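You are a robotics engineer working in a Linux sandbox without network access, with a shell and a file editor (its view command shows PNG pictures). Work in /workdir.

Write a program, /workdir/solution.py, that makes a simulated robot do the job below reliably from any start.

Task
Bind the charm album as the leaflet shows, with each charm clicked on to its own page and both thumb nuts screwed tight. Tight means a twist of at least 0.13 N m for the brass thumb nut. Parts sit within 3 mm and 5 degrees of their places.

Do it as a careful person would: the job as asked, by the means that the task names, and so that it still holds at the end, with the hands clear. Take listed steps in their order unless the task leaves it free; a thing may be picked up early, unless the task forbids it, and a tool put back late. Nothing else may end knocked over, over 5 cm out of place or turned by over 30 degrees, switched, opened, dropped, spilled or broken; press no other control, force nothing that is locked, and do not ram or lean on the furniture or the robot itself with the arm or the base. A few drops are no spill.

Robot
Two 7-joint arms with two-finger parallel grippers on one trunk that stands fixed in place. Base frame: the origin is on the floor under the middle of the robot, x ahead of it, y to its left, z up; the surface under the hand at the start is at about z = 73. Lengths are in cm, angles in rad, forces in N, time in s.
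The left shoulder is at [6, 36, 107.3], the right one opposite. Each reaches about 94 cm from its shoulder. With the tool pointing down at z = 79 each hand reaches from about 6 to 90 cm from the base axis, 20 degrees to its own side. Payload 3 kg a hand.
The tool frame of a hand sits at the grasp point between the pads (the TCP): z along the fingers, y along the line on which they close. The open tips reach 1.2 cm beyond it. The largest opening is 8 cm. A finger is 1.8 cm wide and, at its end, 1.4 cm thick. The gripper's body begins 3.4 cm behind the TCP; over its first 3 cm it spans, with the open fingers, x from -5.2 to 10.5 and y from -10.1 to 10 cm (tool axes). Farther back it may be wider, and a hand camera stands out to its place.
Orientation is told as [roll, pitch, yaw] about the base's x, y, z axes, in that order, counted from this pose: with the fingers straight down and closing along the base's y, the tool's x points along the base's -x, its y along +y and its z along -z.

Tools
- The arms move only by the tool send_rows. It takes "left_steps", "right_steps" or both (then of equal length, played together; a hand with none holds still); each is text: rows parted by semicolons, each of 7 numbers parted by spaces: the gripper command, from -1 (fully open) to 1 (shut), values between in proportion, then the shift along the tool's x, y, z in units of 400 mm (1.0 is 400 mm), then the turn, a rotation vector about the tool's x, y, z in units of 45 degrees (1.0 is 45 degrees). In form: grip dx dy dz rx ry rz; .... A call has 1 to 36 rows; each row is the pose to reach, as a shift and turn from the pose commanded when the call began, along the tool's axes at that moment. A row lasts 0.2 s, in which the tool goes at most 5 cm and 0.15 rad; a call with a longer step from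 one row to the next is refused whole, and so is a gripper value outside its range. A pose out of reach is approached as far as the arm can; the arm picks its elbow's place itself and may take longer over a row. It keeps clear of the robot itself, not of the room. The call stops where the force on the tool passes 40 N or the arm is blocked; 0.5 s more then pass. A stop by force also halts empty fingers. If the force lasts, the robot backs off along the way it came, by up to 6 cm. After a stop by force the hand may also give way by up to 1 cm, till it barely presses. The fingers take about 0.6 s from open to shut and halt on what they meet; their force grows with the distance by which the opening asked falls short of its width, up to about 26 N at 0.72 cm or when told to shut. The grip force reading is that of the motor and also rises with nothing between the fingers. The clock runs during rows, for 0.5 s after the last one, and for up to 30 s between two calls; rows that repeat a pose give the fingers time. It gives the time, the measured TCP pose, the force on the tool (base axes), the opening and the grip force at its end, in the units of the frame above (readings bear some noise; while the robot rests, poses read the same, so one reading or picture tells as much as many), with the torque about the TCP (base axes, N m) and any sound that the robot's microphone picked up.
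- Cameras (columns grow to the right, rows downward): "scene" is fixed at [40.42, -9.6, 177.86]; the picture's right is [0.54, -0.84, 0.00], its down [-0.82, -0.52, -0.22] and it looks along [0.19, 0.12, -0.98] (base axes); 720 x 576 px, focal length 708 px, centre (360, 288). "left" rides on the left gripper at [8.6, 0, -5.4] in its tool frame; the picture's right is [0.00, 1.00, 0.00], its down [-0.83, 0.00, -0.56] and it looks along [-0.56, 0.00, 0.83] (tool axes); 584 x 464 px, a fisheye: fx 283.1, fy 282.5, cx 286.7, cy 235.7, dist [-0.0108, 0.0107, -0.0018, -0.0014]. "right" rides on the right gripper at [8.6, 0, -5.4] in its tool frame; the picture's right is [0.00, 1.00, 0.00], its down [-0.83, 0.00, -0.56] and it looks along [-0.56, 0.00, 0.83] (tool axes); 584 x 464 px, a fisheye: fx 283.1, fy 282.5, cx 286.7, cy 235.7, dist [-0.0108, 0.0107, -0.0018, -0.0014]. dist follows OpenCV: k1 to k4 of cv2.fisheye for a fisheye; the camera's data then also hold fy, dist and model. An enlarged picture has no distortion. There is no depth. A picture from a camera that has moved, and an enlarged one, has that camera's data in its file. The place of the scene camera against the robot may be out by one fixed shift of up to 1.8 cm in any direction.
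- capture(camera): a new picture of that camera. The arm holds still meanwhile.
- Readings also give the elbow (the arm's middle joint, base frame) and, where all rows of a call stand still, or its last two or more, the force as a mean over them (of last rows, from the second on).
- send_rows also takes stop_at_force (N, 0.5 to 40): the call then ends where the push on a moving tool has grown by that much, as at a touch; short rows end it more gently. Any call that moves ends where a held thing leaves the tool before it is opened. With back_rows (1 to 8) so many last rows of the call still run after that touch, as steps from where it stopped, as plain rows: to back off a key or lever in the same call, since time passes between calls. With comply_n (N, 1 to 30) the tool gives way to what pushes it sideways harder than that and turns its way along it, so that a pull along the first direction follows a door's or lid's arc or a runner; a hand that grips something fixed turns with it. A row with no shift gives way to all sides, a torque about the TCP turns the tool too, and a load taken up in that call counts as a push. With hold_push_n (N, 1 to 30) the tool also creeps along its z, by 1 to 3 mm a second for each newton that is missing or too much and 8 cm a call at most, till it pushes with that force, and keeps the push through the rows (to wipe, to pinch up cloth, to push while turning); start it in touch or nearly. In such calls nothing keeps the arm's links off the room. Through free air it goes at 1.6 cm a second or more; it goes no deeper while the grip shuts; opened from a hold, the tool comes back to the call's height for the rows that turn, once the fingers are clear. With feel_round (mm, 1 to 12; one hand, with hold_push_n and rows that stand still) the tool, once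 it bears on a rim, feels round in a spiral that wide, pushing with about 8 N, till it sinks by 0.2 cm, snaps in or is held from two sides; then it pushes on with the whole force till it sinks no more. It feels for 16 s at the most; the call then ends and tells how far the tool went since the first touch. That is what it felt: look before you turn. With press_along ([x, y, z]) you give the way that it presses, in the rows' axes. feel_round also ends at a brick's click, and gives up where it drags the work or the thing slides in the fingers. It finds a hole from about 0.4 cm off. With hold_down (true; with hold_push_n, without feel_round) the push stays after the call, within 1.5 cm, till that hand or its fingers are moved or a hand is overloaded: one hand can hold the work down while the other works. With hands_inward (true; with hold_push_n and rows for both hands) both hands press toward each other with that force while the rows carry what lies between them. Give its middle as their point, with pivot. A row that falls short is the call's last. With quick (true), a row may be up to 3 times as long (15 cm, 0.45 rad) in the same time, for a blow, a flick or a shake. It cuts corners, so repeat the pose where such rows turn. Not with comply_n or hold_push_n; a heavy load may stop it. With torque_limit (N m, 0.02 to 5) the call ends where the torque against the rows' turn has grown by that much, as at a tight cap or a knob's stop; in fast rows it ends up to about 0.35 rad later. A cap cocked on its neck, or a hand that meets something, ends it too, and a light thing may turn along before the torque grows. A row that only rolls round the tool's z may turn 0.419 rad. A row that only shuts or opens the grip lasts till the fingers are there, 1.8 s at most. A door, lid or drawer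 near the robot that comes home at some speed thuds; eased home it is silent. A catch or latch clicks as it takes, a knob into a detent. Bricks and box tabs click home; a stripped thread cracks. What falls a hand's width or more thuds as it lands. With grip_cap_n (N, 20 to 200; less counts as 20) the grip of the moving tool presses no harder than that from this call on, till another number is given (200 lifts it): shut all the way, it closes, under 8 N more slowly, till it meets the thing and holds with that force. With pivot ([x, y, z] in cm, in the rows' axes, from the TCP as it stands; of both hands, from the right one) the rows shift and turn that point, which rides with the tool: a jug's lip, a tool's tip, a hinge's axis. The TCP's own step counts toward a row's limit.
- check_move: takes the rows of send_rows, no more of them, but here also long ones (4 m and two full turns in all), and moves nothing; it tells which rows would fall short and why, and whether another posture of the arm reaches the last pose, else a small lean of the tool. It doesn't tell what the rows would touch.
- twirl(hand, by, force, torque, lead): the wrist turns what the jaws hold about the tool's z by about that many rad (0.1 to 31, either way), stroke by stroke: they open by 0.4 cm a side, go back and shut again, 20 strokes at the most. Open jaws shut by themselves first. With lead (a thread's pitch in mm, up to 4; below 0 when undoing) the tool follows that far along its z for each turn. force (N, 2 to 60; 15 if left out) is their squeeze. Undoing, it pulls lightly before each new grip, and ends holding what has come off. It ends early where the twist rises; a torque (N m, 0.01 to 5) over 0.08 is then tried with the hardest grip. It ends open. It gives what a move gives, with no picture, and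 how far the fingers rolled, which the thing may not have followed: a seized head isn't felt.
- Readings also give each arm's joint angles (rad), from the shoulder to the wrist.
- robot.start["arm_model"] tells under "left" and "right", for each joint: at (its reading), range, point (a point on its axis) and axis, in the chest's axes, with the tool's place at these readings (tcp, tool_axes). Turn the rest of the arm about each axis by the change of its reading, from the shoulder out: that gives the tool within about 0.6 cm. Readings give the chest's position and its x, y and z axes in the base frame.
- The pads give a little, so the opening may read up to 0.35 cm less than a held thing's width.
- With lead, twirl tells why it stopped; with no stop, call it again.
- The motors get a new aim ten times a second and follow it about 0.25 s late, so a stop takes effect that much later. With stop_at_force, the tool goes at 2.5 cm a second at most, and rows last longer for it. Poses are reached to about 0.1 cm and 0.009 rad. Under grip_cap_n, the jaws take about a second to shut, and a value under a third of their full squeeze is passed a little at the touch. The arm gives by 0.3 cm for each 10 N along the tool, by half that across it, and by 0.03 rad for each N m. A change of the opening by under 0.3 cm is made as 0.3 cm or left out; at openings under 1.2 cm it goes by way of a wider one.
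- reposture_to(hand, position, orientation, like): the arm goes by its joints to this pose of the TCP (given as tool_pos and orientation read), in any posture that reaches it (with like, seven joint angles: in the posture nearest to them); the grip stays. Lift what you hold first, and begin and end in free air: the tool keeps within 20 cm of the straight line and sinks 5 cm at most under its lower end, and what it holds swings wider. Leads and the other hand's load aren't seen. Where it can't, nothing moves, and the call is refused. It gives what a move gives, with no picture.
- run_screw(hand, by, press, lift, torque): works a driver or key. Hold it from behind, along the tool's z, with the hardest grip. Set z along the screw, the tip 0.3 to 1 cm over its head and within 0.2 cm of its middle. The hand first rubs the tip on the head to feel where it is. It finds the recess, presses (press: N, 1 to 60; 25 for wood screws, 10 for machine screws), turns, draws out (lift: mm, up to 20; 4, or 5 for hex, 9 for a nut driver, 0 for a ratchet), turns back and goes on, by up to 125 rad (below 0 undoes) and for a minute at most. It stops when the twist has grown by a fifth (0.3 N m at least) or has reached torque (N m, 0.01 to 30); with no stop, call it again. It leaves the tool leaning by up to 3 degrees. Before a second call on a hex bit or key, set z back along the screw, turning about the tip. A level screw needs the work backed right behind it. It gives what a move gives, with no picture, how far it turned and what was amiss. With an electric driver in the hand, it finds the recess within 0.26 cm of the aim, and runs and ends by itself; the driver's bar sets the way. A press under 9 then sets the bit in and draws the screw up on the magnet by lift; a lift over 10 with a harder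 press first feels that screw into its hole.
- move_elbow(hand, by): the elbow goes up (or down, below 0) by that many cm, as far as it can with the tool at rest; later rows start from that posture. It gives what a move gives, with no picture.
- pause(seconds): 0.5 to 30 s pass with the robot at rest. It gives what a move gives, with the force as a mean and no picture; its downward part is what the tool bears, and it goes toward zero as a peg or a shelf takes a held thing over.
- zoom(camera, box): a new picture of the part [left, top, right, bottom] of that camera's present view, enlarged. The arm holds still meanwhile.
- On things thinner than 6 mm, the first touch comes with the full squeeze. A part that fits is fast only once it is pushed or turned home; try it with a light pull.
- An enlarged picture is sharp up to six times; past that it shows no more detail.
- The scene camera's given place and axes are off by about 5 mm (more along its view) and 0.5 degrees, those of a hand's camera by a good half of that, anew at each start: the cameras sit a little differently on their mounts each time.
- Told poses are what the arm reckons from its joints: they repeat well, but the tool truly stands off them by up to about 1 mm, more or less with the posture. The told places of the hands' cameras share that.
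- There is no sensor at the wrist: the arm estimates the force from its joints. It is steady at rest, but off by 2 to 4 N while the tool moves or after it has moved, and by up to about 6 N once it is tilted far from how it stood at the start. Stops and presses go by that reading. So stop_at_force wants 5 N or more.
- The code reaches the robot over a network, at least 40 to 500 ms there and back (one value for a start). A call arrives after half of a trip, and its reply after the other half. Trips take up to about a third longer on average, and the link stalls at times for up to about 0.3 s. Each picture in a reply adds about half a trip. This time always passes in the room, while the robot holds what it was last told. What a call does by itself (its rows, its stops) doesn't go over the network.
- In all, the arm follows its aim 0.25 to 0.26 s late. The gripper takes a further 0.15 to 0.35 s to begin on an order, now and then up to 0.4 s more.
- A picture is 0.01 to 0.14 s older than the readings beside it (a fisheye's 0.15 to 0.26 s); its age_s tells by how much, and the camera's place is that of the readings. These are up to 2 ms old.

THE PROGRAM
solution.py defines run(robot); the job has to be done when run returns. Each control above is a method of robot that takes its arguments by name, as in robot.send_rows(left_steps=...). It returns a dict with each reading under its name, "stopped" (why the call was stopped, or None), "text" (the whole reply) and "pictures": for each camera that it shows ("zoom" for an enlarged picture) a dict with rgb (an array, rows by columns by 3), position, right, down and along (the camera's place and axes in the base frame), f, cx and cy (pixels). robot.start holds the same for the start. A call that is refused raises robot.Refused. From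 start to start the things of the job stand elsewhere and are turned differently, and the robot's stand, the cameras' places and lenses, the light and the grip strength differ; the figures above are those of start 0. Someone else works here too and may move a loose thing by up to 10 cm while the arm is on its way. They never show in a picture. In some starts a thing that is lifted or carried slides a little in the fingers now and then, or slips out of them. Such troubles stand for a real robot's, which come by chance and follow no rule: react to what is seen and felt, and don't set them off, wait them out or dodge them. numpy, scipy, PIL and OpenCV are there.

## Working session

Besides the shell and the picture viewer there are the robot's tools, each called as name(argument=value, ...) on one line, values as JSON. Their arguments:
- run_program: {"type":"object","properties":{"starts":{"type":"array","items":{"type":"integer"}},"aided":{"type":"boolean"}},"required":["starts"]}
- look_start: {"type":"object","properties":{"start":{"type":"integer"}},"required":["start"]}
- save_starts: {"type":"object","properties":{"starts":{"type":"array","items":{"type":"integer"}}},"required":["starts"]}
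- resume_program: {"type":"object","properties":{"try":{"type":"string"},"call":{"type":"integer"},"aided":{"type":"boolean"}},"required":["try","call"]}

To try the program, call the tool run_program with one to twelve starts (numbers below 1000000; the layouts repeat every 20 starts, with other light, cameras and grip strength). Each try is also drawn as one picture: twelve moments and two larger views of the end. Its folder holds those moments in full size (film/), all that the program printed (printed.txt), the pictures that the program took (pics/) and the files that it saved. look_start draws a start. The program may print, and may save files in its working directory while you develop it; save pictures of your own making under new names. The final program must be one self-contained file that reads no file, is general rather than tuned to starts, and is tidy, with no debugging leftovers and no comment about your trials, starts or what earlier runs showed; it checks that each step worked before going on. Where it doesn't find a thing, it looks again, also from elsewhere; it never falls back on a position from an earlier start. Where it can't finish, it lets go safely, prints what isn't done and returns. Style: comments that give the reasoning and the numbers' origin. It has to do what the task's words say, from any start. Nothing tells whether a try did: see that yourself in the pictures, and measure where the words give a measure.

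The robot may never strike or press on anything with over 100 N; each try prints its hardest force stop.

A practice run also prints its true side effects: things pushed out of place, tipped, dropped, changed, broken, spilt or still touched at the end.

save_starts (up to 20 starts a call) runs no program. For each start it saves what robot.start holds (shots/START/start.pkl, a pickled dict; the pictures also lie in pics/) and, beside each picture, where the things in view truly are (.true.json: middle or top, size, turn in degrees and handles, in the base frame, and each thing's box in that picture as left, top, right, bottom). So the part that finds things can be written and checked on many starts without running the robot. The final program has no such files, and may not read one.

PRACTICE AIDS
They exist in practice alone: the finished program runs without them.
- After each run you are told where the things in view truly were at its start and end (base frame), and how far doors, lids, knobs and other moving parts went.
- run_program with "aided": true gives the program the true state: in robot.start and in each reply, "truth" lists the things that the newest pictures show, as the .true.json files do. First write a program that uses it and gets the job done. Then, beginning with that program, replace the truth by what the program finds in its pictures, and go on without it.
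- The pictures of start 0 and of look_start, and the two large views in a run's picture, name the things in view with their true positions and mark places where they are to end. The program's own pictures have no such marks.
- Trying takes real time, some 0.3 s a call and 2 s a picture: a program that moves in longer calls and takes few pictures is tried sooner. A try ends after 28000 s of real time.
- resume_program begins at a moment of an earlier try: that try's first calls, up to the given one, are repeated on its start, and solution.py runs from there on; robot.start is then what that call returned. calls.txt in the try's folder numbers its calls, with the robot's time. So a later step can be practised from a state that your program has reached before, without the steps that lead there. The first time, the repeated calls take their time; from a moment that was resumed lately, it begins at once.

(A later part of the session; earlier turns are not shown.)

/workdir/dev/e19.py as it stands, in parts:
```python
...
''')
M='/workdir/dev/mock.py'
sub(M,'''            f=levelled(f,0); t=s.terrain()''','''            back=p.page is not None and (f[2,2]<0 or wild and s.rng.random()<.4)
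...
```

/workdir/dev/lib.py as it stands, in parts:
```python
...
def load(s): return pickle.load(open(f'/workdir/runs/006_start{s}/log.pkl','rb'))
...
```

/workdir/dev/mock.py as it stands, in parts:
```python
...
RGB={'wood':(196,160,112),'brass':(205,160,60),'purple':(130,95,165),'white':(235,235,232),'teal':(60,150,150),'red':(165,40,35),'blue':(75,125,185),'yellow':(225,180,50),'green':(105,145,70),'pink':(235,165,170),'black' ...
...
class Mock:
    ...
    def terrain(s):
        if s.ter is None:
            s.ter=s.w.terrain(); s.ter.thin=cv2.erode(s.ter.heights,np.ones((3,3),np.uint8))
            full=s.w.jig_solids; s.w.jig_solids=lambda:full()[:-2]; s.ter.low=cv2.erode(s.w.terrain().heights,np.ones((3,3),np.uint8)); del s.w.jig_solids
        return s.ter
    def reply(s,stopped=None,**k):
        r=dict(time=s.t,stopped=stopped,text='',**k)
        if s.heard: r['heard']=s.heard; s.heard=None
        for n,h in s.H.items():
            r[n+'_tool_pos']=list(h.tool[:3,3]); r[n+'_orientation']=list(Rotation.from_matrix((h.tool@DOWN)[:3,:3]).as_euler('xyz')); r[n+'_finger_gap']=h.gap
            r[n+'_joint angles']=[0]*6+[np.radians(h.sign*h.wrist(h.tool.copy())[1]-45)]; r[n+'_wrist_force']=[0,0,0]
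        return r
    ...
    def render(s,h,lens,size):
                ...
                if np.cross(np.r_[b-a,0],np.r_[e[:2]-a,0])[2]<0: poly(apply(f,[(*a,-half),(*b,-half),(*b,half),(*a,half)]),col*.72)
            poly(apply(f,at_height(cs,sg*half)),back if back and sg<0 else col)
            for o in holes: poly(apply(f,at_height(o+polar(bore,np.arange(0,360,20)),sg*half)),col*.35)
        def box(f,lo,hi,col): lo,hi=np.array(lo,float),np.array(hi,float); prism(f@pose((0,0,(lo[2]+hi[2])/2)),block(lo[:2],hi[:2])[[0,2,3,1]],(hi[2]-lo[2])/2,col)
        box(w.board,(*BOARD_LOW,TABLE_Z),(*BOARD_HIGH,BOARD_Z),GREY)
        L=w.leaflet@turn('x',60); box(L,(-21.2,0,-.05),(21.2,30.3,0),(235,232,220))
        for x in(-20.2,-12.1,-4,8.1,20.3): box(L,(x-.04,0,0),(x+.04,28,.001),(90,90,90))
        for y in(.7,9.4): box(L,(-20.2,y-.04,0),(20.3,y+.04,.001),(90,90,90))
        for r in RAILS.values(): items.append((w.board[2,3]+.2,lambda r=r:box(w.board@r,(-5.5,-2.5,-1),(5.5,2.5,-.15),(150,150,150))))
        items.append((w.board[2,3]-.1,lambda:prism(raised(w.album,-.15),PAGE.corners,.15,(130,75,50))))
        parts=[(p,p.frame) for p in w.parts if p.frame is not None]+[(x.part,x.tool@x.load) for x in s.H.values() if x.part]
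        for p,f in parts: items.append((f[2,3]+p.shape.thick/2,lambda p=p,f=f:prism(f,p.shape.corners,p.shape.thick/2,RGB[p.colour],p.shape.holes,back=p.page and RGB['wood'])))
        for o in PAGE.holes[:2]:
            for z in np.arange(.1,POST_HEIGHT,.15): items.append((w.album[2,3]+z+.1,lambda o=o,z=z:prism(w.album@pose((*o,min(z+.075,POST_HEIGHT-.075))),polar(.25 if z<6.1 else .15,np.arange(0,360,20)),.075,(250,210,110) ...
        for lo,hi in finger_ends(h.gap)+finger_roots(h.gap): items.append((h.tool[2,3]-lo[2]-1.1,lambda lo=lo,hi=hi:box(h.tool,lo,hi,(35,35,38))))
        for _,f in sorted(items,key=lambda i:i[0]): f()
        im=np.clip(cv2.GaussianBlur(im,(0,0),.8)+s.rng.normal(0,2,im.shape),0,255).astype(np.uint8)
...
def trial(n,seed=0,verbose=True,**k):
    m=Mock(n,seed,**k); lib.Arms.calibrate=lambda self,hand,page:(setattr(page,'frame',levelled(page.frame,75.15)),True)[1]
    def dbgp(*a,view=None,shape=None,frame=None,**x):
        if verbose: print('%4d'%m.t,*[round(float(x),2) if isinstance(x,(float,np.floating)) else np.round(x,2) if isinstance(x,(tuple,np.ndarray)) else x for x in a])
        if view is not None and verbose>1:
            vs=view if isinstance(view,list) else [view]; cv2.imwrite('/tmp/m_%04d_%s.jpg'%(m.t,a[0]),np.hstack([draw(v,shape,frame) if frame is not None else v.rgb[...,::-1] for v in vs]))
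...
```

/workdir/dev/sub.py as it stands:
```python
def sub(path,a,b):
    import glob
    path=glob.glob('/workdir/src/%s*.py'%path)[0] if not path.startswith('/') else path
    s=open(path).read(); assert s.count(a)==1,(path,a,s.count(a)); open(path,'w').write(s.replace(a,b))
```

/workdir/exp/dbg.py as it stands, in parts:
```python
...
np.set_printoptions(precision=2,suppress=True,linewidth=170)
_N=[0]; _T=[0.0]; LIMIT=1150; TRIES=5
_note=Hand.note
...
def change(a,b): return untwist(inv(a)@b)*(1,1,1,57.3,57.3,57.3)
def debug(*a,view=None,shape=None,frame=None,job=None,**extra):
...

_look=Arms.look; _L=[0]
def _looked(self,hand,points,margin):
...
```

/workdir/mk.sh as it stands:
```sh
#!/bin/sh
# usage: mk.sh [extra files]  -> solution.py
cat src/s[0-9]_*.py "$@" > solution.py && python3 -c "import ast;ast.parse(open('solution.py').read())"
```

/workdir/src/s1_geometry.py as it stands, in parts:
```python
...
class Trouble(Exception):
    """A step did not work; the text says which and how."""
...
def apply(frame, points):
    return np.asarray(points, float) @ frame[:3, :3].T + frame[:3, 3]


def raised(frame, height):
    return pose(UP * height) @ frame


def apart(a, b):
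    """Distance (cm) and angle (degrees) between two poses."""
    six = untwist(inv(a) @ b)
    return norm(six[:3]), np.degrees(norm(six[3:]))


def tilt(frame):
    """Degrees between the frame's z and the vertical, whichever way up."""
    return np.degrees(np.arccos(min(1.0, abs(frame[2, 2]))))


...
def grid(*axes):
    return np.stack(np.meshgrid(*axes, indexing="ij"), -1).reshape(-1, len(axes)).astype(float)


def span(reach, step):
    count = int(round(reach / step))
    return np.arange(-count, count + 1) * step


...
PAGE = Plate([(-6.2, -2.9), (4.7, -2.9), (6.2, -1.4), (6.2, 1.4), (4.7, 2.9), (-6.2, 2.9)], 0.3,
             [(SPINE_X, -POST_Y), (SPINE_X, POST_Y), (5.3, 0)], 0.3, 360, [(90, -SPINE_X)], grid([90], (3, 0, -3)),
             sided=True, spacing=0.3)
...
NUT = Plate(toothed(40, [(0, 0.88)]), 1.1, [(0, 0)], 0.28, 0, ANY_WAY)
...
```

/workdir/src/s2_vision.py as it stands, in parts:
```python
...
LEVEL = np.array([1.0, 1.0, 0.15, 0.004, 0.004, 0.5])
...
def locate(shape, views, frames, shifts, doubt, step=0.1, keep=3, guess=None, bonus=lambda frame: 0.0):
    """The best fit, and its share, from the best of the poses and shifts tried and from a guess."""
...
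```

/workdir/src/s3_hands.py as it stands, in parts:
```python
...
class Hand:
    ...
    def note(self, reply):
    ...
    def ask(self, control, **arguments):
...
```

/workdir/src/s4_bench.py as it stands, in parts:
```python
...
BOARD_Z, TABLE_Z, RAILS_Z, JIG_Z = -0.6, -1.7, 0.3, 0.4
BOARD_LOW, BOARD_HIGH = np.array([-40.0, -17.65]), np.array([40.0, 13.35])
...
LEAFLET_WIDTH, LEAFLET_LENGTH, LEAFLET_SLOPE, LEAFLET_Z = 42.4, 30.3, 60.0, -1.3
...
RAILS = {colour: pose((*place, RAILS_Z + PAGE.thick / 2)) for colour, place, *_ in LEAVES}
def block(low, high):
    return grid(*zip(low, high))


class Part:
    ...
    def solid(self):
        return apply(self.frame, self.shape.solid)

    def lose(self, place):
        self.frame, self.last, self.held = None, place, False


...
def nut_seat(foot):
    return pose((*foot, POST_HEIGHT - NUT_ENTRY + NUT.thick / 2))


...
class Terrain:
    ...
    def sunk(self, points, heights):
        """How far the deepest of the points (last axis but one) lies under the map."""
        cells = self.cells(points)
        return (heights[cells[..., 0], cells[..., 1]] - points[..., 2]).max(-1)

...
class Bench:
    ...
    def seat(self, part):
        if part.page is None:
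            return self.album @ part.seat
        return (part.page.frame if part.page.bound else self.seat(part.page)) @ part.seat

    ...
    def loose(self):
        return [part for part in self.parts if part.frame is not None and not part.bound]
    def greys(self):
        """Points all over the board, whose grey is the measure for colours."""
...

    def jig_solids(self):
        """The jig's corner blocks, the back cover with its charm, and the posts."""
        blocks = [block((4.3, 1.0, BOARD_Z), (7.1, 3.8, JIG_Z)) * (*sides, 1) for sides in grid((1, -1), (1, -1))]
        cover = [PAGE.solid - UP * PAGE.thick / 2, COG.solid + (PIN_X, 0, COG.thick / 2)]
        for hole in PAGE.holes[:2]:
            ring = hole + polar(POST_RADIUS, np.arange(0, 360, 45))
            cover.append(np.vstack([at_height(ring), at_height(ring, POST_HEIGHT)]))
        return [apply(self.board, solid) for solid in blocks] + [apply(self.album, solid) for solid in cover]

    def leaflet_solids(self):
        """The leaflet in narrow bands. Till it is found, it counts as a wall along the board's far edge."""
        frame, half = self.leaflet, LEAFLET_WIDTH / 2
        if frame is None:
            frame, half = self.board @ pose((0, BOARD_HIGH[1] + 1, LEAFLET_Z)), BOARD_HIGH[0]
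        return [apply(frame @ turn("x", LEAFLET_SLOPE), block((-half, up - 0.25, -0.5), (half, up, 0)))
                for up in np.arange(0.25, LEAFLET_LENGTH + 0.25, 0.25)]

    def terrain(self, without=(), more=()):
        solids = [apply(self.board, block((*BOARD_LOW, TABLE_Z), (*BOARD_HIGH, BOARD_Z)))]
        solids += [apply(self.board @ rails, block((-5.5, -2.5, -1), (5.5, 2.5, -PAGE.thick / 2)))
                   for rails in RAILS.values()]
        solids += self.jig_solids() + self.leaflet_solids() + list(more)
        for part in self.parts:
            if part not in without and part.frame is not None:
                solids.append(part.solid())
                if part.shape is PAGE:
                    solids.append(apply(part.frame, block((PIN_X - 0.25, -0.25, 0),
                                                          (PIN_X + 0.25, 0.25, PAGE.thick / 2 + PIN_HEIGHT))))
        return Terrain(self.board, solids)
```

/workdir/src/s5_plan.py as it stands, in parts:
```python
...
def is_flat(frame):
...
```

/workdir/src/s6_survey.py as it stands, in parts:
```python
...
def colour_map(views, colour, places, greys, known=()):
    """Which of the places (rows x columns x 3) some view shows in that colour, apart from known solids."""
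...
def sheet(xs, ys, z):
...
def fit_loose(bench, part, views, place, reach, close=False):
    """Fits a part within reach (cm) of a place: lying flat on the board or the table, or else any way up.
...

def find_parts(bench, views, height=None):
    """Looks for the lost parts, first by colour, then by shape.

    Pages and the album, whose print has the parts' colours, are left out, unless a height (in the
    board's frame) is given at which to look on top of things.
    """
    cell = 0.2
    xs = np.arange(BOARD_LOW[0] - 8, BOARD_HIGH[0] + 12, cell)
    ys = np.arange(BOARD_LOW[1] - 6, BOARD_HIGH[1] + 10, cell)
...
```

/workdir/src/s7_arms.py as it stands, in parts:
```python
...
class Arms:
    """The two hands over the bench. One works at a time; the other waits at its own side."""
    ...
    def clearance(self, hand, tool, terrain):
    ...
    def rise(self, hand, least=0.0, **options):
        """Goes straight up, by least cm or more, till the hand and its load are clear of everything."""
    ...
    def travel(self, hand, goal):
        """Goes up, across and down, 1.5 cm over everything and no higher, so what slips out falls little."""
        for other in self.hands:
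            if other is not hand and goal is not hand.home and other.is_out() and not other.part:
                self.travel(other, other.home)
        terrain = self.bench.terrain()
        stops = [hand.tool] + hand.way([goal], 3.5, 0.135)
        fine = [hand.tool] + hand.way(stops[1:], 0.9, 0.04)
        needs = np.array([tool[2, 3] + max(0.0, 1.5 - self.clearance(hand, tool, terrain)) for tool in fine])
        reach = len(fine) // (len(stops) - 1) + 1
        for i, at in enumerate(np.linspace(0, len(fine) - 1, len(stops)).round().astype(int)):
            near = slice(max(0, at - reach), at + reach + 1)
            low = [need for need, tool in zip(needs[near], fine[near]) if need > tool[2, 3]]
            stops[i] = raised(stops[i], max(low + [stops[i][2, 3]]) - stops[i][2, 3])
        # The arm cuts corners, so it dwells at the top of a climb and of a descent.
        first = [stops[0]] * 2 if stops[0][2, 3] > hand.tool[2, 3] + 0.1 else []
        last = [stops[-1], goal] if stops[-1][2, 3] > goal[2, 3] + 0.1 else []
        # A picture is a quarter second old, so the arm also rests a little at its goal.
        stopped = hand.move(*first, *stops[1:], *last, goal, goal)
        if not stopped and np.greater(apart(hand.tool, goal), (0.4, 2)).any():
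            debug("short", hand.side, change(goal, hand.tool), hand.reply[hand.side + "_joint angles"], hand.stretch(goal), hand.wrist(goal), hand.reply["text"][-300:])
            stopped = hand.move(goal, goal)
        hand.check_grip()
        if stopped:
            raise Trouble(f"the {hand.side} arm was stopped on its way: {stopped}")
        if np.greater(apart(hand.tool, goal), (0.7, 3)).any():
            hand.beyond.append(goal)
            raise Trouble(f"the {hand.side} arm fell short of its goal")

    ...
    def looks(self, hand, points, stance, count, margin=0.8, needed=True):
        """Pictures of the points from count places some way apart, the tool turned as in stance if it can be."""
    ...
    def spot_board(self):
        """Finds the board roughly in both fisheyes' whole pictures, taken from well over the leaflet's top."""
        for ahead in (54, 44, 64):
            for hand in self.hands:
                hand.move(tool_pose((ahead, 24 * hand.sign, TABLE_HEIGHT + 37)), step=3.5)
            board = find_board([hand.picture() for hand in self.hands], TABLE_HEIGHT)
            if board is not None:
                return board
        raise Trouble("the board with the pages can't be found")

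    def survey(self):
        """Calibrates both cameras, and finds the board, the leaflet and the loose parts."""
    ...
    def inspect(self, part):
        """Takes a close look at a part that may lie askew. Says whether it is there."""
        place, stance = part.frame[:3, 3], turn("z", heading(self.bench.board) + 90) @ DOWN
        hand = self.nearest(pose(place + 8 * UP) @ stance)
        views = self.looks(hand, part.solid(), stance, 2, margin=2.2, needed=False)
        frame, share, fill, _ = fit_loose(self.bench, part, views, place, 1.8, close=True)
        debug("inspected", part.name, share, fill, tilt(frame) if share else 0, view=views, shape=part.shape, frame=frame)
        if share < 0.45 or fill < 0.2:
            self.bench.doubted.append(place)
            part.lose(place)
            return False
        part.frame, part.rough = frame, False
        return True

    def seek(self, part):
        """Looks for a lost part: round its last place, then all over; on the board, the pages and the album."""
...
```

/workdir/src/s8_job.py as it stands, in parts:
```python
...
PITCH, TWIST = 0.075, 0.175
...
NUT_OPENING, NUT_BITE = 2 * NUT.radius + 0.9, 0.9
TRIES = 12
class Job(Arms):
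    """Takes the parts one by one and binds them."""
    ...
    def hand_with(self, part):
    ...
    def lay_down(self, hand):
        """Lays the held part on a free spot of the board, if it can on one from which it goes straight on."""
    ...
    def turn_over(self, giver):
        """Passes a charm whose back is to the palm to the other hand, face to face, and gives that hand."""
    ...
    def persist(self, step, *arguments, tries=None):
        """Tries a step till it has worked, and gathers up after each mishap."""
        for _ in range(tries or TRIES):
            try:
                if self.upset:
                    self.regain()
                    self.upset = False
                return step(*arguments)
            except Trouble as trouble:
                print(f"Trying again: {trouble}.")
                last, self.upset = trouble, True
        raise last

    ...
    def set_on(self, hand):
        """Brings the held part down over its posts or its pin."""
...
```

```bash
cd /workdir/dev && cat > e20.py <<'E'
from sub import sub
sub('s4','''        solids += [apply(self.board @ rails, block((-5.5, -2.5, -1), (5.5, 2.5, -PAGE.thick / 2)))
                   for rails in RAILS.values()]
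        solids += self.jig_solids() + self.leaflet_solids() + list(more)''','''        solids += self.fixtures() + self.leaflet_solids() + list(more)''')
sub('s4','''    def jig_solids(self):
        """The jig's corner blocks, the back cover with its charm, and the posts."""
        blocks = [block((4.3, 1.0, BOARD_Z), (7.1, 3.8, JIG_Z)) * (*sides, 1) for sides in grid((1, -1), (1, -1))]
''','''    def fixtures(self):
        """The pages' rails, the jig's corner blocks, the back cover with its charm, and the posts."""
        blocks = [block((3.3, -2.35, BOARD_Z), (4.3, 2.35, RAILS_Z)) * (side, 1, 1) + (*rails[:2, 3], 0)
                  for rails in RAILS.values() for side in (1, -1)]
        blocks += [block((4.3, 1.0, BOARD_Z), (7.1, 3.8, JIG_Z)) * (*sides, 1) for sides in grid((1, -1), (1, -1))]
''')
sub('s4','''        """The leaflet in narrow bands. Till it is found, it counts as a wall along the board's far edge."""
        frame, half = self.leaflet, LEAFLET_WIDTH / 2''','''        """The leaflet in narrow bands, 1.5 cm wider for the fit's error. Till found, it lines the board's far edge."""
        frame, half = self.leaflet, LEAFLET_WIDTH / 2 + 1.5''')
sub('s4','''    def fixtures(self):''','''    def admits(self, shape, frame):
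        """Whether a loose part could be there: not inside the album or behind the leaflet, and not afloat."""
        fixed, whole = self.terrain(without=self.loose()), self.terrain()
        return (fixed.sunk(frame[None, :3, 3], fixed.heights) < 0.3
                and whole.sunk(apply(frame, shape.solid), whole.wide) > -0.6)

    def fixtures(self):''')
s=open('/workdir/src/s6_survey.py').read()
a=s.index('def find_parts')
s=s[:a]+'''def sightings(bench, views, lost, colour, height):
    """Fits of the lost parts to the patches of one colour: (score, name, pose, whether flat) each.

    Pages and the album, whose print has the parts' colours, are left out, unless a height (in the
    board's frame) is given at which to look on top of things.
    """
    cell = 0.2
    xs = np.arange(BOARD_LOW[0] - 8, BOARD_HIGH[0] + 12, cell)
    ys = np.arange(BOARD_LOW[1] - 6, BOARD_HIGH[1] + 10, cell)
    places = apply(bench.board, sheet(xs, ys, BOARD_Z + 0.4 if height is None else height))
    known = [part.solid() for part in bench.parts if part.frame is not None
             and (height is None or colour in part.colours and not part.bound)]
    known += [np.vstack(bench.leaflet_solids()[::20])] + (bench.fixtures() if height is None else [])
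    seen = colour_map(views, colour, places, bench.greys(), known)
    kinds = {part.name: part for part in lost}.values()
    radius = max(part.shape.radius for part in kinds)
    fits = []
    for _ in range(len(lost) + 3):
        cover = cv2.blur(seen, (25, 25) if radius == PAGE.radius else (7, 7))
        at = np.unravel_index(cover.argmax(), cover.shape)
        if cover[at] < 0.25 or sum(fit[0] > 1.1 for fit in fits) >= len(lost):
            break
        # The middle of the patch round that peak is the first guess of the part's middle.
        away = norm(places - places[at], axis=2)
        place = np.average(places.reshape(-1, 3), 0, (seen * (away < 1.3 * radius)).ravel())
        frame, share, fill, flat, part = max(((*fit_loose(bench, part, views, place, 0.8 + radius / 4), part)
                                              for part in kinds), key=lambda fit: fit[1] + 0.1 * fit[3])
        if share > 0.5 and fill > 0.3 and bench.admits(part.shape, frame):
            doubted = any(norm(frame[:3, 3] - place) < 2 for place in bench.doubted)
            fits.append((share + 0.1 * flat + 0.2 * fill - 0.4 * doubted, part.name, frame, flat))
            seen[(np.abs(apply(inv(frame), places)) < part.shape.box() + (0.8, 0.8, 2.0)).all(2)] = 0
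        seen[away < 1.2] = 0
    return fits


def find_parts(bench, views, height=None):
    """Looks for the lost parts, first by colour, then by shape. Poor fits wait till all colours are tried."""
    def lost():
        return sorted((part for part in bench.parts if part.frame is None and not part.held),
                      key=lambda part: part.last is None)

    def settle(least):
        for score, name, frame, flat in sorted(fits, key=lambda fit: -fit[0]):
            part = next((part for part in lost() if part.name == name), None)
            if part and score > least and all(apart(other.frame, frame)[0] > 1.4 for other in bench.loose()
                                              if (other.shape is PAGE) == (part.shape is PAGE)):
                part.frame, part.rough = frame, not flat
                debug("found", part.name, score, apply(inv(bench.board), frame[:3, 3]), tilt(frame), frame[2, 2], flat)

    fits = []
    for colour in dict.fromkeys(part.colour for part in bench.parts):
        wanted = [part for part in lost() if colour in part.colours]
        if wanted:
            fits += sightings(bench, views, wanted, colour, height)
            settle(1.0)
    settle(0.0)
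'''
open('/workdir/src/s6_survey.py','w').write(s)
sub('s7','''        if share < 0.45 or fill < 0.2:''','''        if share < 0.45 or share + fill / 2 < 0.72 or not self.bench.admits(part.shape, frame):''')
sub('s7','''max(0.0, 1.5 - self.clearance(hand, tool, terrain)) for tool in fine])''','''max(0.0, headroom - self.clearance(hand, tool, terrain)) for tool in fine])''')
sub('s7','''        terrain = self.bench.terrain()
        stops = [hand.tool]''','''        # Once the arm has been stopped or has fallen short, it allows for something that isn't on the map.
        terrain, headroom = self.bench.terrain(), 4.0 if hand.beyond else 1.5
        stops = [hand.tool]''')
sub('s7','''        if stopped:
            raise Trouble(f"the {hand.side} arm was stopped on its way: {stopped}")
        if np.greater(apart(hand.tool, goal), (0.7, 3)).any():
            hand.beyond.append(goal)
            raise Trouble(f"the {hand.side} arm fell short of its goal")''','''        if stopped or np.greater(apart(hand.tool, goal), (0.7, 3)).any():
            hand.beyond.append(goal)
            raise Trouble(f"the {hand.side} arm didn't get to its goal: {stopped or 'it fell short'}")''')
sub('s8','''        for _ in range(tries or TRIES):''','''        for hand in self.hands:
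            hand.beyond.clear()
        for _ in range(tries or TRIES):''')
M='/workdir/dev/mock.py'
sub(M,'''full=s.w.jig_solids; s.w.jig_solids=lambda''','''full=s.w.fixtures; s.w.fixtures=lambda''')
sub(M,'del s.w.jig_solids','del s.w.fixtures')
sub(M,'''lambda r=r:box(w.board@r,(-5.5,-2.5,-1),(5.5,2.5,-.15),(150,150,150))''','''lambda r=r:[box(w.board@r,(x-.4,-2.2,-1),(x+.4,2.2,-.15),RGB['wood']) for x in(3.8,-3.8)]''')
sub(M,'''    def dbgp(''','''    lib.fit_leaflet=lambda views,board:board@inv(m.w.board)@m.w.leaflet
    def dbgp(''')
E
python3 e20.py; (FLIP=1 timeout 550 python3 mock.py 7 v=1 > /tmp/a.txt 2>&1 &  timeout 550 python3 mock.py 13 v=1 > /tmp/b.txt 2>&1; wait); grep -vE "sight|seat|peck|held|push|twirl" /tmp/a.txt | cut -c1-200 | head -70; grep -E "hexagon|nut|==|Try|Trace|Error|BACK" /tmp/b.txt | cut -c1-200 | head -40
```

```text
  22 board [60.97 -3.   74.7 ] -90.0 True
  22 found thumb nut 1.25 [ 0.3  -7.85 -0.05] 0.0 1.0 True
  22 found thumb nut 1.23 [-10.56 -10.98  -0.05] 0.0 1.0 True
  22 found gold ring 1.14 [-12.33   3.3   -0.21] 3.14 -1.0 False
  22 found purple flower 1.15 [27.77 12.15 -0.2 ] 0.0 -1.0 True
  22 found teal sun 1.01 [-34.16   9.76  -0.2 ] 0.0 -1.0 True
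  22 found spine strip 1.17 [-24.46 -18.66  -0.67] 33.99 0.83 False
  22 found spine strip 1.09 [ -1.95 -14.35  -0.2 ] 0.0 1.0 True
  22 found red cog 1.08 [ 31.41 -16.98  -0.2 ] 0.0 -1.0 True
  22 found spine strip 1.06 [-9.01 -3.15 -0.22] 4.8 1.0 False
  22 found white hexagon 1.05 [-17.67 -15.35  -0.2 ] 0.0 -1.0 True
  22 found spine strip 1.04 [-9.79  9.66  0.03] 3.69 1.0 False
  22 found spine strip 1.02 [-31.85   3.65   0.06] 14.79 0.97 False
  30 inspected spine strip 0.91 0.93 0.0
  34 inspected spine strip 0.91 0.97 0.0
  39 inspected gold ring 0.99 1.0 0.39
  50 inspected spine strip 0.94 0.93 37.63
  55 inspected spine strip 0.85 0.93 0.0
  60 grasp thumb nut left 2.2 1.76 0.7 [-89.98  -5.16] 0.01 [0.  0.  0.9] [0. 0. 0.]
  66 lay down thumb nut [ 4.   -9.5  -0.05] 0.3
  72 leaf 0
  83 grasp spine strip right 5.99 5.8 0.7 [90.4   6.24] 9.96 [0.   0.   1.05] [0. 0. 0.]
 110 grasp blue page right 3.68 5.8 0.7 [90.  28.8] 0.03 [5.3  0.   0.55] [0. 0. 0.]
 144 grasp gold ring left 22.69 2.4 0.7 [-89.35 -19.75] 0.33 [0. 0. 1.] [0. 0. 0.]
 163 meet [ 0. -0.  0.  0.  0.  0.] 2.4
      MOCK 165 handover [0.   0.04 0.97] -1.0
 166 met 2.2 [0, 0, 0] True
 194 leaf 1
 197 grasp spine strip right 3.91 5.8 0.7 [81.12 -4.59] 0.03 [-0.   0.   0.9] [0. 0. 0.]
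 231 grasp yellow page left 2.25 5.8 0.7 [-90.   -30.68] 0.05 [-5.3  -0.    0.55] [0. 0. 0.]
 264 grasp purple flower right 22.4 2.54 0.7 [ 34.84 -14.59] 0.02 [-0.   -0.    0.95] [0. 0. 0.]
 283 meet [ 0.  0.  0. -0.  0.  0.] 2.54
      MOCK 285 handover [ 0.   -0.03  0.97] -1.0
 285 met 2.34 [0, 0, 0] True
 313 leaf 2
 317 grasp spine strip left 2.73 5.8 0.7 [-47.01   4.82] 0.04 [-0.   0.   0.9] [0. 0. 0.]
 344 grasp green page left 1.83 5.8 0.7 [-90.     5.65] 0.05 [-5.3  -0.    0.55] [0. 0. 0.]
 370 grasp white hexagon left 22.4 2.34 0.7 [-65.69   7.63] 0.02 [ 0.   -0.    0.95] [0. 0. 0.]
 390 meet [ 0. -0. -0.  0.  0.  0.] 2.7
      MOCK 392 handover [-0.    0.06  0.96] -1.0
 392 met 2.5 [0, 0, 0] True
 420 leaf 3
 428 grasp spine strip left 3.79 5.8 0.7 [ 3.04 70.17] 10.89 [-0.4 -0.   0.6] [0. 0. 0.]
 456 grasp pink page left 1.49 5.8 0.7 [-90.   -32.77] 0.05 [-5.3   0.    0.55] [0. 0. 0.]
 483 grasp teal sun left 22.4 2.7 0.7 [-47.99   1.25] 0.02 [0.   0.   0.95] [0. 0. 0.]
 502 meet [-0. -0. -0. -0.  0.  0.] 2.71
      MOCK 504 handover [0.   0.05 0.97] -1.0
 504 met 2.51 [0, 0, 0] True
 531 leaf 4
 542 grasp spine strip left 6.24 1.8 0.7 [-159.71  -89.7 ] 0.03 [1.4 0.  0.9] [0. 0. 0.]
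 575 grasp black page right 1.42 5.8 0.7 [90.   26.11] 0.03 [5.3  0.   0.55] [0. 0. 0.]
 600 grasp red cog right 22.4 2.78 0.7 [53.07  5.77] 0.02 [0.   0.   0.95] [0. 0. 0.]
 619 meet [-0.  0.  0. -0. -0. -0.] 2.8
      MOCK 621 handover [-0.   -0.05  0.96] -1.0
 622 met 2.6 [0, 0, 0] True
 649 nut [-5.3 -2. ]
 660 grasp thumb nut right 2.2 1.76 0.7 [ 45.   -32.52] 0.0 [0.  0.  0.9] [0. 0. 0.]
 828 nut 0.73 [-0.02  0.02  0.    0.02  0.03  0.95]
 828 nut [-5.3  2. ]
 838 grasp thumb nut left 2.2 1.76 0.7 [-77.17   0.7 ] 0.0 [0.  0.  0.9] [0. 0. 0.]
1006 nut 0.79 [  0.04   0.01  -0.    -0.01   0.01 -15.33]
The album is bound and both nuts are tight.
== start 7 seed 0 robot time 1011 calls 263 cpu 74 unbound [] ['handover', 'handover', 'handover', 'handover', 'handover']
  23 found thumb nut 1.11 [-12.46 -19.67  -1.15] 0.0 1.0 True
  23 found thumb nut 1.09 [-13.69 -10.1   -0.07] 1.36 1.0 False
  43 found white hexagon 1.02 [-32.77 -18.07  -0.74] 79.76 0.18 False
  62 inspected thumb nut 0.77 0.99 0.12
  80 inspected white hexagon 0.75 0.2 89.97
 342 sight white hexagon 1.0 [-0.04 -0.01 -0.01]
 342 grasp white hexagon left 17.66 2.7 0.7 [ 2.67 78.7 ] 30.18 [-0.   0.   0.9] [0. 0. 0.]
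 348 held white hexagon 1.0 [ 0.   -0.    0.92] [ 0.02 -0.01 -0.01  0.01 -0.13 -0.06] 2.62
 348 lay down white hexagon [-20.   -8.   -0.2] 19.92
Trying again: the white hexagon has to be taken anew to go on the album.
 365 inspected white hexagon 0.94 0.96 0.0
 375 sight white hexagon 1.0 [-0.01 -0.03  0.03]
 375 grasp white hexagon right 2.4 2.34 0.7 [ 61.58 -22.37] 0.02 [-0.   -0.    0.95] [0. 0. 0.]
 381 held white hexagon 1.0 [ 0.   -0.    0.96] [-0.   -0.   -0.01  0.19 -0.13 -0.01] 2.26
 390 held white hexagon 1.0 [0.01 0.   0.95] [-0.   -0.    0.   -0.16  0.09 -0.01] 2.26
 393 held white hexagon 1.0 [ 0.   -0.    0.96] [ 0.    0.01 -0.   -0.03  0.01  0.  ] 2.26
 399 seated white hexagon 1.0 [-0.01 -0.    0.05  0.    0.03  0.02]
 666 nut [-5.3 -2. ]
 675 sight thumb nut 0.83 [-0. -0. -0.]
 675 grasp thumb nut left 2.2 1.76 0.7 [-85.55   1.39] 0.01 [ 0.  -0.   0.9] [0. 0. 0.]
 681 held thumb nut 0.95 [ 0.03 -0.    0.88] [-0.    0.03  0.02 -0.39  0.04  0.  ] 1.68
 689 held thumb nut 0.95 [ 0.04 -0.    0.87] [ 0.    0.01  0.   -0.01 -0.03  0.  ] 1.68
 692 held thumb nut 0.95 [ 0.04 -0.    0.87] [-0.    0.    0.   -0.01  0.02  0.  ] 1.68
 844 nut 0.77 [ 0.04 -0.   -0.    0.03 -0.03  1.34]
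 844 nut [-5.3  2. ]
 854 sight thumb nut 0.82 [-0.01 -0.01 -0.  ]
 854 grasp thumb nut right 2.33 1.76 0.7 [  7.51 -78.28] 0.0 [-0.  -0.   0.9] [0. 0. 0.]
 860 held thumb nut 0.95 [ 0.03 -0.    0.88] [-0.03 -0.    0.02  0.01 -0.25 -0.  ] 1.68
 868 held thumb nut 0.95 [0.03 0.   0.88] [-0.    0.    0.   -0.02  0.    0.  ] 1.68
 872 held thumb nut 0.95 [0.03 0.   0.88] [ 0.   -0.   -0.   -0.01 -0.01  0.  ] 1.68
1026 nut 0.76 [-0.01  0.03 -0.   -0.01  0.01 15.57]
The album is bound and both nuts are tight.
== start 13 seed 0 robot time 1031 calls 274 cpu 79 unbound [] []
```

```bash
cd /workdir && python3 - <<'E'
s=open('exp/dbg.py').read()
s=s[:s.index('_look=Arms.look')].replace('LIMIT=1150; TRIES=5','LIMIT=1500; TRIES=6')
open('exp/dbg.py','w').write(s)
E
cat > exp/e18.py <<'E'

def _flip(J,c):
    h=J.hand_with(c)
    if abs(h.load[2,2])<.98: J.lay_down(h); raise Trouble('retake')
    h=J.turn_over(h); debug('flipped',c.name,h.load[2,2]); J.lay_down(h)
def _find(J,c):
    c.lose(c.frame[:3,3]+(2,1,0)); J.seek(c); debug('face',c.name,c.frame[2,2])
def _nut(J,n,foot):
    b=J.bench; n.seat=nut_seat(foot); h=J.hand_with(n); J.set_on(h); h.part,n.held,n.frame=None,False,b.seat(n); h.opening=NUT_OPENING
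    st=h.note(h.ask("twirl",hand=h.side,by=13,force=15,torque=TWIST,lead=.75)); debug('twirl',st,h.reply['fingers rolled'])
    J.rise(h,grip=NUT_OPENING); V=J.looks(h,n.solid(),h.tool,2,margin=1.2)
    f,sh=locate(NUT,V,[raised(n.frame,z) for z in np.arange(-.6,.6,.1)],grid(span(.3,.1),span(.3,.1),[0]),LEVEL*(1,1,3,10,10,1))
    debug('nut',sh,change(n.frame,f),view=V,shape=NUT,frame=f); n.bound=True
def _exp(J):
    b=J.bench; J.survey()
    for p in b.charms+b.nuts:
        if p.rough and p.frame is not None: J.persist(J.inspect,p)
    standing=not is_flat(b.charms[2].frame)
    for c in ([b.charms[2]] if standing else [b.charms[0],b.charms[3],b.charms[0]]):
        with suppress(Trouble): J.persist(_flip,J,c,tries=3); J.persist(_find,J,c,tries=1)
    if standing:
        for n,foot in zip(b.nuts,PAGE.holes[:2]): debug('nut at',n.frame[:3,3]); J.persist(_nut,J,n,foot,tries=2)
Job.bind_album=_exp
E
./mk.sh exp/dbg.py exp/e18.py; python3 -c "
import json,glob
for f in glob.glob('shots/13/pics/*.true.json'):
    for t in json.load(open(f))['things']:
        if 'thumb' in t['name']: print(t)"
```

```text
{'name': 'brass thumb nut', 'centre': [41.3, -5.6, 73.5], 'size': [1.8, 1.7, 1.1], 'yaw': -90.0, 'tilt': 180, 'foot_top_z': [73.0, 74.1], 'box': [297, 352, 309, 365]}
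{'name': 'brass thumb nut', 'centre': [41.3, -5.6, 73.5], 'size': [1.8, 1.7, 1.1], 'yaw': -90.0, 'tilt': 180, 'foot_top_z': [73.0, 74.1], 'box': [447, 94, 462, 108]}
{'name': 'brass thumb nut', 'centre': [41.3, -5.6, 73.5], 'size': [1.8, 1.7, 1.1], 'yaw': -90.0, 'tilt': 180, 'foot_top_z': [73.0, 74.1], 'box': [87, -20, 117, 6]}
```

run_program(starts=[213,207])

```text
start 213: the program ran to its end; ended at 258 s after 116 calls; force stops 0; side effects: none; picture: runs/018_start213/film.png
truly, at the start (base frame, cm): spine strip middle [75.2, 14.3, 74.2], turned -20.0 degrees; blue tag page middle [69.0, -38.0, 75.5], turned -90.0 degrees; spine strip middle [46.5, -13.0, 74.5], turned 111.0 degrees; yellow tag page middle [59.5, 2.0, 75.5], turned -90.0 degrees; spine strip middle [52.9, 21.0, 74.5], turned 103.0 degrees; green tag page middle [50.0, -38.0, 75.5], turned -90.0 degrees; spine strip middle [70.7, -14.2, 74.5], turned 101.0 degrees; pink tag page middle [69.0, 2.0, 75.5], turned -90.0 degrees; spine strip middle [43.1, -18.6, 74.4], turned 55.0 degrees; black album cover middle [59.5, -38.0, 75.5], turned -90.0 degrees; gold ring charm middle [59.5, -7.5, 74.5], turned -60.0 degrees; purple flower charm middle [67.8, -47.6, 74.5], turned -108.0 degrees; white hexagon charm middle [42.4, 14.4, 74.1], turned -88.0 degrees; teal sun charm middle [53.0, -10.8, 74.5], turned 88.0 degrees; red cog charm middle [51.3, -22.1, 74.5], turned 54.0 degrees; brass thumb nut middle [41.3, -5.6, 73.5], turned -90.0 degrees
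truly, at the end (base frame, cm): spine strip middle [75.2, 14.3, 74.2], turned -20.0 degrees; blue tag page middle [69.0, -38.0, 75.5], turned -90.0 degrees; spine strip middle [46.5, -13.0, 74.5], turned 111.0 degrees; yellow tag page middle [59.5, 2.0, 75.5], turned -90.0 degrees; spine strip middle [52.9, 21.0, 74.5], turned 103.0 degrees; green tag page middle [50.0, -38.0, 75.5], turned -90.0 degrees; spine strip middle [70.7, -14.2, 74.5], turned 101.0 degrees; pink tag page middle [69.0, 2.0, 75.5], turned -90.0 degrees; spine strip middle [43.1, -18.6, 74.4], turned 55.0 degrees; black album cover middle [59.5, -38.0, 75.5], turned -90.0 degrees; gold ring charm middle [59.5, -7.5, 74.5], turned -60.0 degrees; purple flower charm middle [67.8, -47.6, 74.5], turned -108.0 degrees; white hexagon charm middle [53.2, -15.8, 74.5], turned 0.0 degrees; teal sun charm middle [53.0, -10.8, 74.5], turned 88.0 degrees; red cog charm middle [51.3, -22.1, 74.5], turned 54.0 degrees; brass thumb nut middle [41.3, -5.6, 73.5], turned -90.0 degrees
 [-18.   -9.5  -0.2] 31.05
Trying again: retake.
 140 d006 inspected white hexagon 1.0 0.97 0.0
 151 d007 sight white hexagon 0.9 [-0.1   0.13 -0.02]
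 151      grasp white hexagon right 2.4 2.34 0.7 [ 60.99 -22.  ] 0.01 [-0.   -0.    0.95] [0. 0. 0.]
 157 d008 held white hexagon 0.83 [-0.1  -0.02  1.01] [ 0.07  0.08 -0.06  0.15  0.21  0.53] 2.11
 162 d009 held white hexagon 0.9 [-0.16 -0.02  1.06] [ 0.03  0.05 -0.04  0.2  -0.28 -0.5 ] 2.11
 172 d010 meet [-0.02  0.02 -0.    0.09 -0.08  0.31] 2.7
 175      met 2.44 [3.6 0.5 3.4] True
 177 d011 held white hexagon 1.0 [0.   0.   1.11] [ 0.04  0.02  0.12 -0.03  0.54 -0.  ] 2.44
 177      flipped white hexagon 1.0
 177      lay down white hexagon [-2.  -8.  -0.2] 0.51
 208 d012 seek white hexagon
 208      found white hexagon 0.92 [-2.33 -8.15 -0.2 ] 0.0 -1.0 True
 216 d013 inspected white hexagon 0.93 0.97 0.0
 216      face white hexagon -1.0
 216      nut at [51.13 -4.44 74.72]
 226 d014 sight thumb nut 0.93 [-0.18 -0.01  0.  ]
 226      grasp thumb nut left 2.2 1.76 0.7 [-92.51  -5.52] 0.0 [-0.   0.   0.9] [0. 0. 0.]
 233 d015 held thumb nut 1.0 [0.07 0.01 0.89] [ 0.01  0.07  0.01 -0.68 -0.14 -0.  ] 1.71
 235      short left [ 8.97 -7.16  3.05 -0.15 -0.5   1.69] [ 2.85 -1.68 -1.59  1.7  -1.69  1.57 -0.19] 68.18 [-90.09  -1.08] ht_gripper_force: 0.1
right_joint angles: [-2.538, 0.752, 2.22, 2.534, -0.623, 1.203, 0.091]
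right_elbow: [-5.01, -51.61, 133.8]
left joints allow a turn about the tool's z of: [3.316, -2.269]
chest position: [0.01, -0.01, 107.3]
chest axes: [[1.0, 0.0, 0.0], [0.0, 1.0, 0.0001], [0.0, -0.0001, 1.0]]
Trying again: the left arm didn't get to its goal: it fell short.
 241      short left [  7.14  -6.89  -0.15  -0.03  -0.46 -13.19] [ 2.86 -1.61 -1.58  1.7  -1.61  1.57 -0.19] 66.29 [-105.09  -15.05] 4.12
right_gripper_force: 0.2
right_joint angles: [-2.538, 0.752, 2.22, 2.534, -0.623, 1.203, 0.091]
right_elbow: [-5.1, -51.59, 133.79]
left joints allow a turn about the tool's z of: [3.316, -2.269]
chest position: [0.01, -0.0, 107.3]
chest axes: [[1.0, 0.0, 0.0], [0.0, 1.0, 0.0], [0.0, 0.0, 1.0]]
Trying again: the left arm didn't get to its goal: it fell short.
Giving up: the left arm didn't get to its goal: it fell short.
 246      lay down thumb nut [-10.    -8.    -0.05] 0.69
Not done: blue page, yellow page, green page, pink page, black page, thumb nut, thumb nut, gold ring, purple flower, white hexagon, teal sun, red cog, spine strip, spine strip, spine strip, spine strip, spine strip.

start 207: the program ran to its end; ended at 245 s after 115 calls; force stops 0; side effects: none; picture: runs/018_start207/film.png
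truly, at the start (base frame, cm): spine strip middle [42.4, 21.5, 73.9], turned 3.0 degrees; blue tag page middle [69.0, -23.0, 75.5], turned -90.0 degrees; spine strip middle [46.7, -1.0, 74.5], turned 81.0 degrees; yellow tag page middle [59.5, 17.0, 75.5], turned -90.0 degrees; spine strip middle [64.8, 28.9, 74.5], turned -47.0 degrees; green tag page middle [50.0, -23.0, 75.5], turned -90.0 degrees; spine strip middle [70.9, 6.8, 74.5], turned -70.0 degrees; pink tag page middle [69.0, 17.0, 75.5], turned -90.0 degrees; spine strip middle [57.9, 6.0, 74.5], turned 90.0 degrees; black album cover middle [59.5, -23.0, 75.5], turned -90.0 degrees; gold ring charm middle [64.3, 9.3, 74.5], turned 65.0 degrees; purple flower charm middle [73.2, -30.9, 74.5], turned 80.0 degrees; white hexagon charm middle [45.7, 14.7, 74.5], turned 173.0 degrees; teal sun charm middle [70.9, 31.1, 74.5], turned -123.0 degrees; red cog charm middle [44.0, -34.5, 74.5], turned 83.0 degrees; brass thumb nut middle [53.2, -3.3, 74.6], turned 110.0 degrees
truly, at the end (base frame, cm): spine strip middle [42.4, 21.5, 73.9], turned 3.0 degrees; blue tag page middle [69.0, -23.0, 75.5], turned -90.0 degrees; spine strip middle [46.7, -1.0, 74.5], turned 81.0 degrees; yellow tag page middle [59.5, 17.0, 75.5], turned -90.0 degrees; spine strip middle [64.8, 28.9, 74.5], turned -47.0 degrees; green tag page middle [50.0, -23.0, 75.5], turned -90.0 degrees; spine strip middle [70.9, 6.8, 74.5], turned -70.0 degrees; pink tag page middle [69.0, 17.0, 75.5], turned -90.0 degrees; spine strip middle [57.9, 6.0, 74.5], turned 90.0 degrees; black album cover middle [59.5, -23.0, 75.5], turned -90.0 degrees; gold ring charm middle [46.8, -6.9, 74.5], turned 119.0 degrees; purple flower charm middle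 [73.2, -30.9, 74.5], turned 80.0 degrees; white hexagon charm middle [45.7, 14.7, 74.5], turned 173.0 degrees; teal sun charm middle [52.9, -8.9, 74.5], turned 164.0 degrees; red cog charm middle [44.0, -34.5, 74.5], turned 83.0 degrees; brass thumb nut middle [53.2, -3.3, 74.6], turned 110.0 degrees
ight gold ring 1.0 [-0.07  0.05 -0.01]
  59      grasp gold ring left 2.41 2.4 0.7 [-88.04 -18.47] 0.01 [ 0.   -0.    0.95] [0. 0. 0.]
  65 d002 held gold ring 0.96 [-0.07  0.    1.02] [ 0.   -0.07 -0.07 -0.44 -0.1   0.  ] 2.1
  71 d003 held gold ring 1.0 [-0.1   0.    1.05] [ 0.   -0.03 -0.02 -0.21  0.05  0.  ] 2.1
  80 d004 meet [ 0.03 -0.01  0.   -0.24  0.28 -0.14] 2.41
  82      met 2.11 [-3.2  3.7 -1.5] True
  85 d005 held gold ring 1.0 [-0.09 -0.01  1.06] [0.05 0.02 0.06 0.78 0.22 0.  ] 2.11
  85      flipped gold ring 1.0
  85      lay down gold ring [ 0.   7.  -0.2] 0.52
 106 d006 seek gold ring
 106      found gold ring 1.28 [-0.08  6.85 -0.2 ] 0.0 -1.0 True
 113 d007 inspected gold ring 0.93 0.98 0.0
 113      face gold ring -1.0
 122 d008 sight teal sun 0.86 [-0.1   0.01 -0.02]
 122      grasp teal sun left 2.4 2.7 0.7 [-48.26   1.05] 0.01 [ 0.   -0.    0.95] [0. 0. 0.]
 129 d009 held teal sun 0.88 [-0.09 -0.    0.92] [ 0.02 -0.09  0.03 -0.31  0.1   1.14] 2.46
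 133 d010 held teal sun 0.92 [-0.1   0.    0.93] [ 0.   -0.01 -0.01 -0.04  0.02 -0.  ] 2.46
 143 d011 meet [ 0.01 -0.04 -0.04 -0.01  0.28  0.21] 2.73
 145      met 2.53 [-1.8  4.6  1. ] True
 148 d012 held teal sun 0.94 [-0.07 -0.01  1.09] [ 0.03  0.05  0.04  0.45 -0.13 -0.06] 2.53
 148      flipped teal sun 1.0
 148      lay down teal sun [ 6.  -8.  -0.2] 0.49
 170 d013 seek teal sun
 170      found teal sun 1.22 [ 5.93 -8.11 -0.2 ] 0.0 -1.0 True
 176 d014 inspected teal sun 0.91 0.98 0.0
 176      face teal sun -1.0
 187 d015 sight gold ring 0.96 [-0.02  0.07 -0.  ]
 187      grasp gold ring left 22.4 2.4 0.7 [-71.15   6.  ] 0.01 [ 0.   -0.    0.95] [0. 0. 0.]
 193 d016 held gold ring 1.0 [-0.07  0.    0.96] [ 0.04  0.06  0.01 -0.59  0.15  0.  ] 2.1
 198 d017 held gold ring 0.98 [-0.08  0.    0.97] [ 0.    0.01  0.01 -0.03  0.01 -0.  ] 2.1
 207 d018 meet [-0.04  0.01 -0.03  0.02 -0.08 -0.02] 2.41
 210      met 2.14 [-2.   4.1  0.8] True
 212 d019 held gold ring 0.98 [-0.01 -0.01  1.09] [ 0.02 -0.03 -0.06  0.59 -0.55  0.02] 2.14
 212      flipped gold ring -1.0
 212      lay down gold ring [  4.  -14.   -0.2] 0.35
 234 d020 seek gold ring
 234      found gold ring 1.21 [  3.91 -14.14  -0.2 ] 0.0 1.0 True
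 240 d021 inspected gold ring 0.99 0.72 0.0
 240      face gold ring 1.0
Not done: blue page, yellow page, green page, pink page, black page, thumb nut, thumb nut, gold ring, purple flower, white hexagon, teal sun, red cog, spine strip, spine strip, spine strip, spine strip, spine strip.
```

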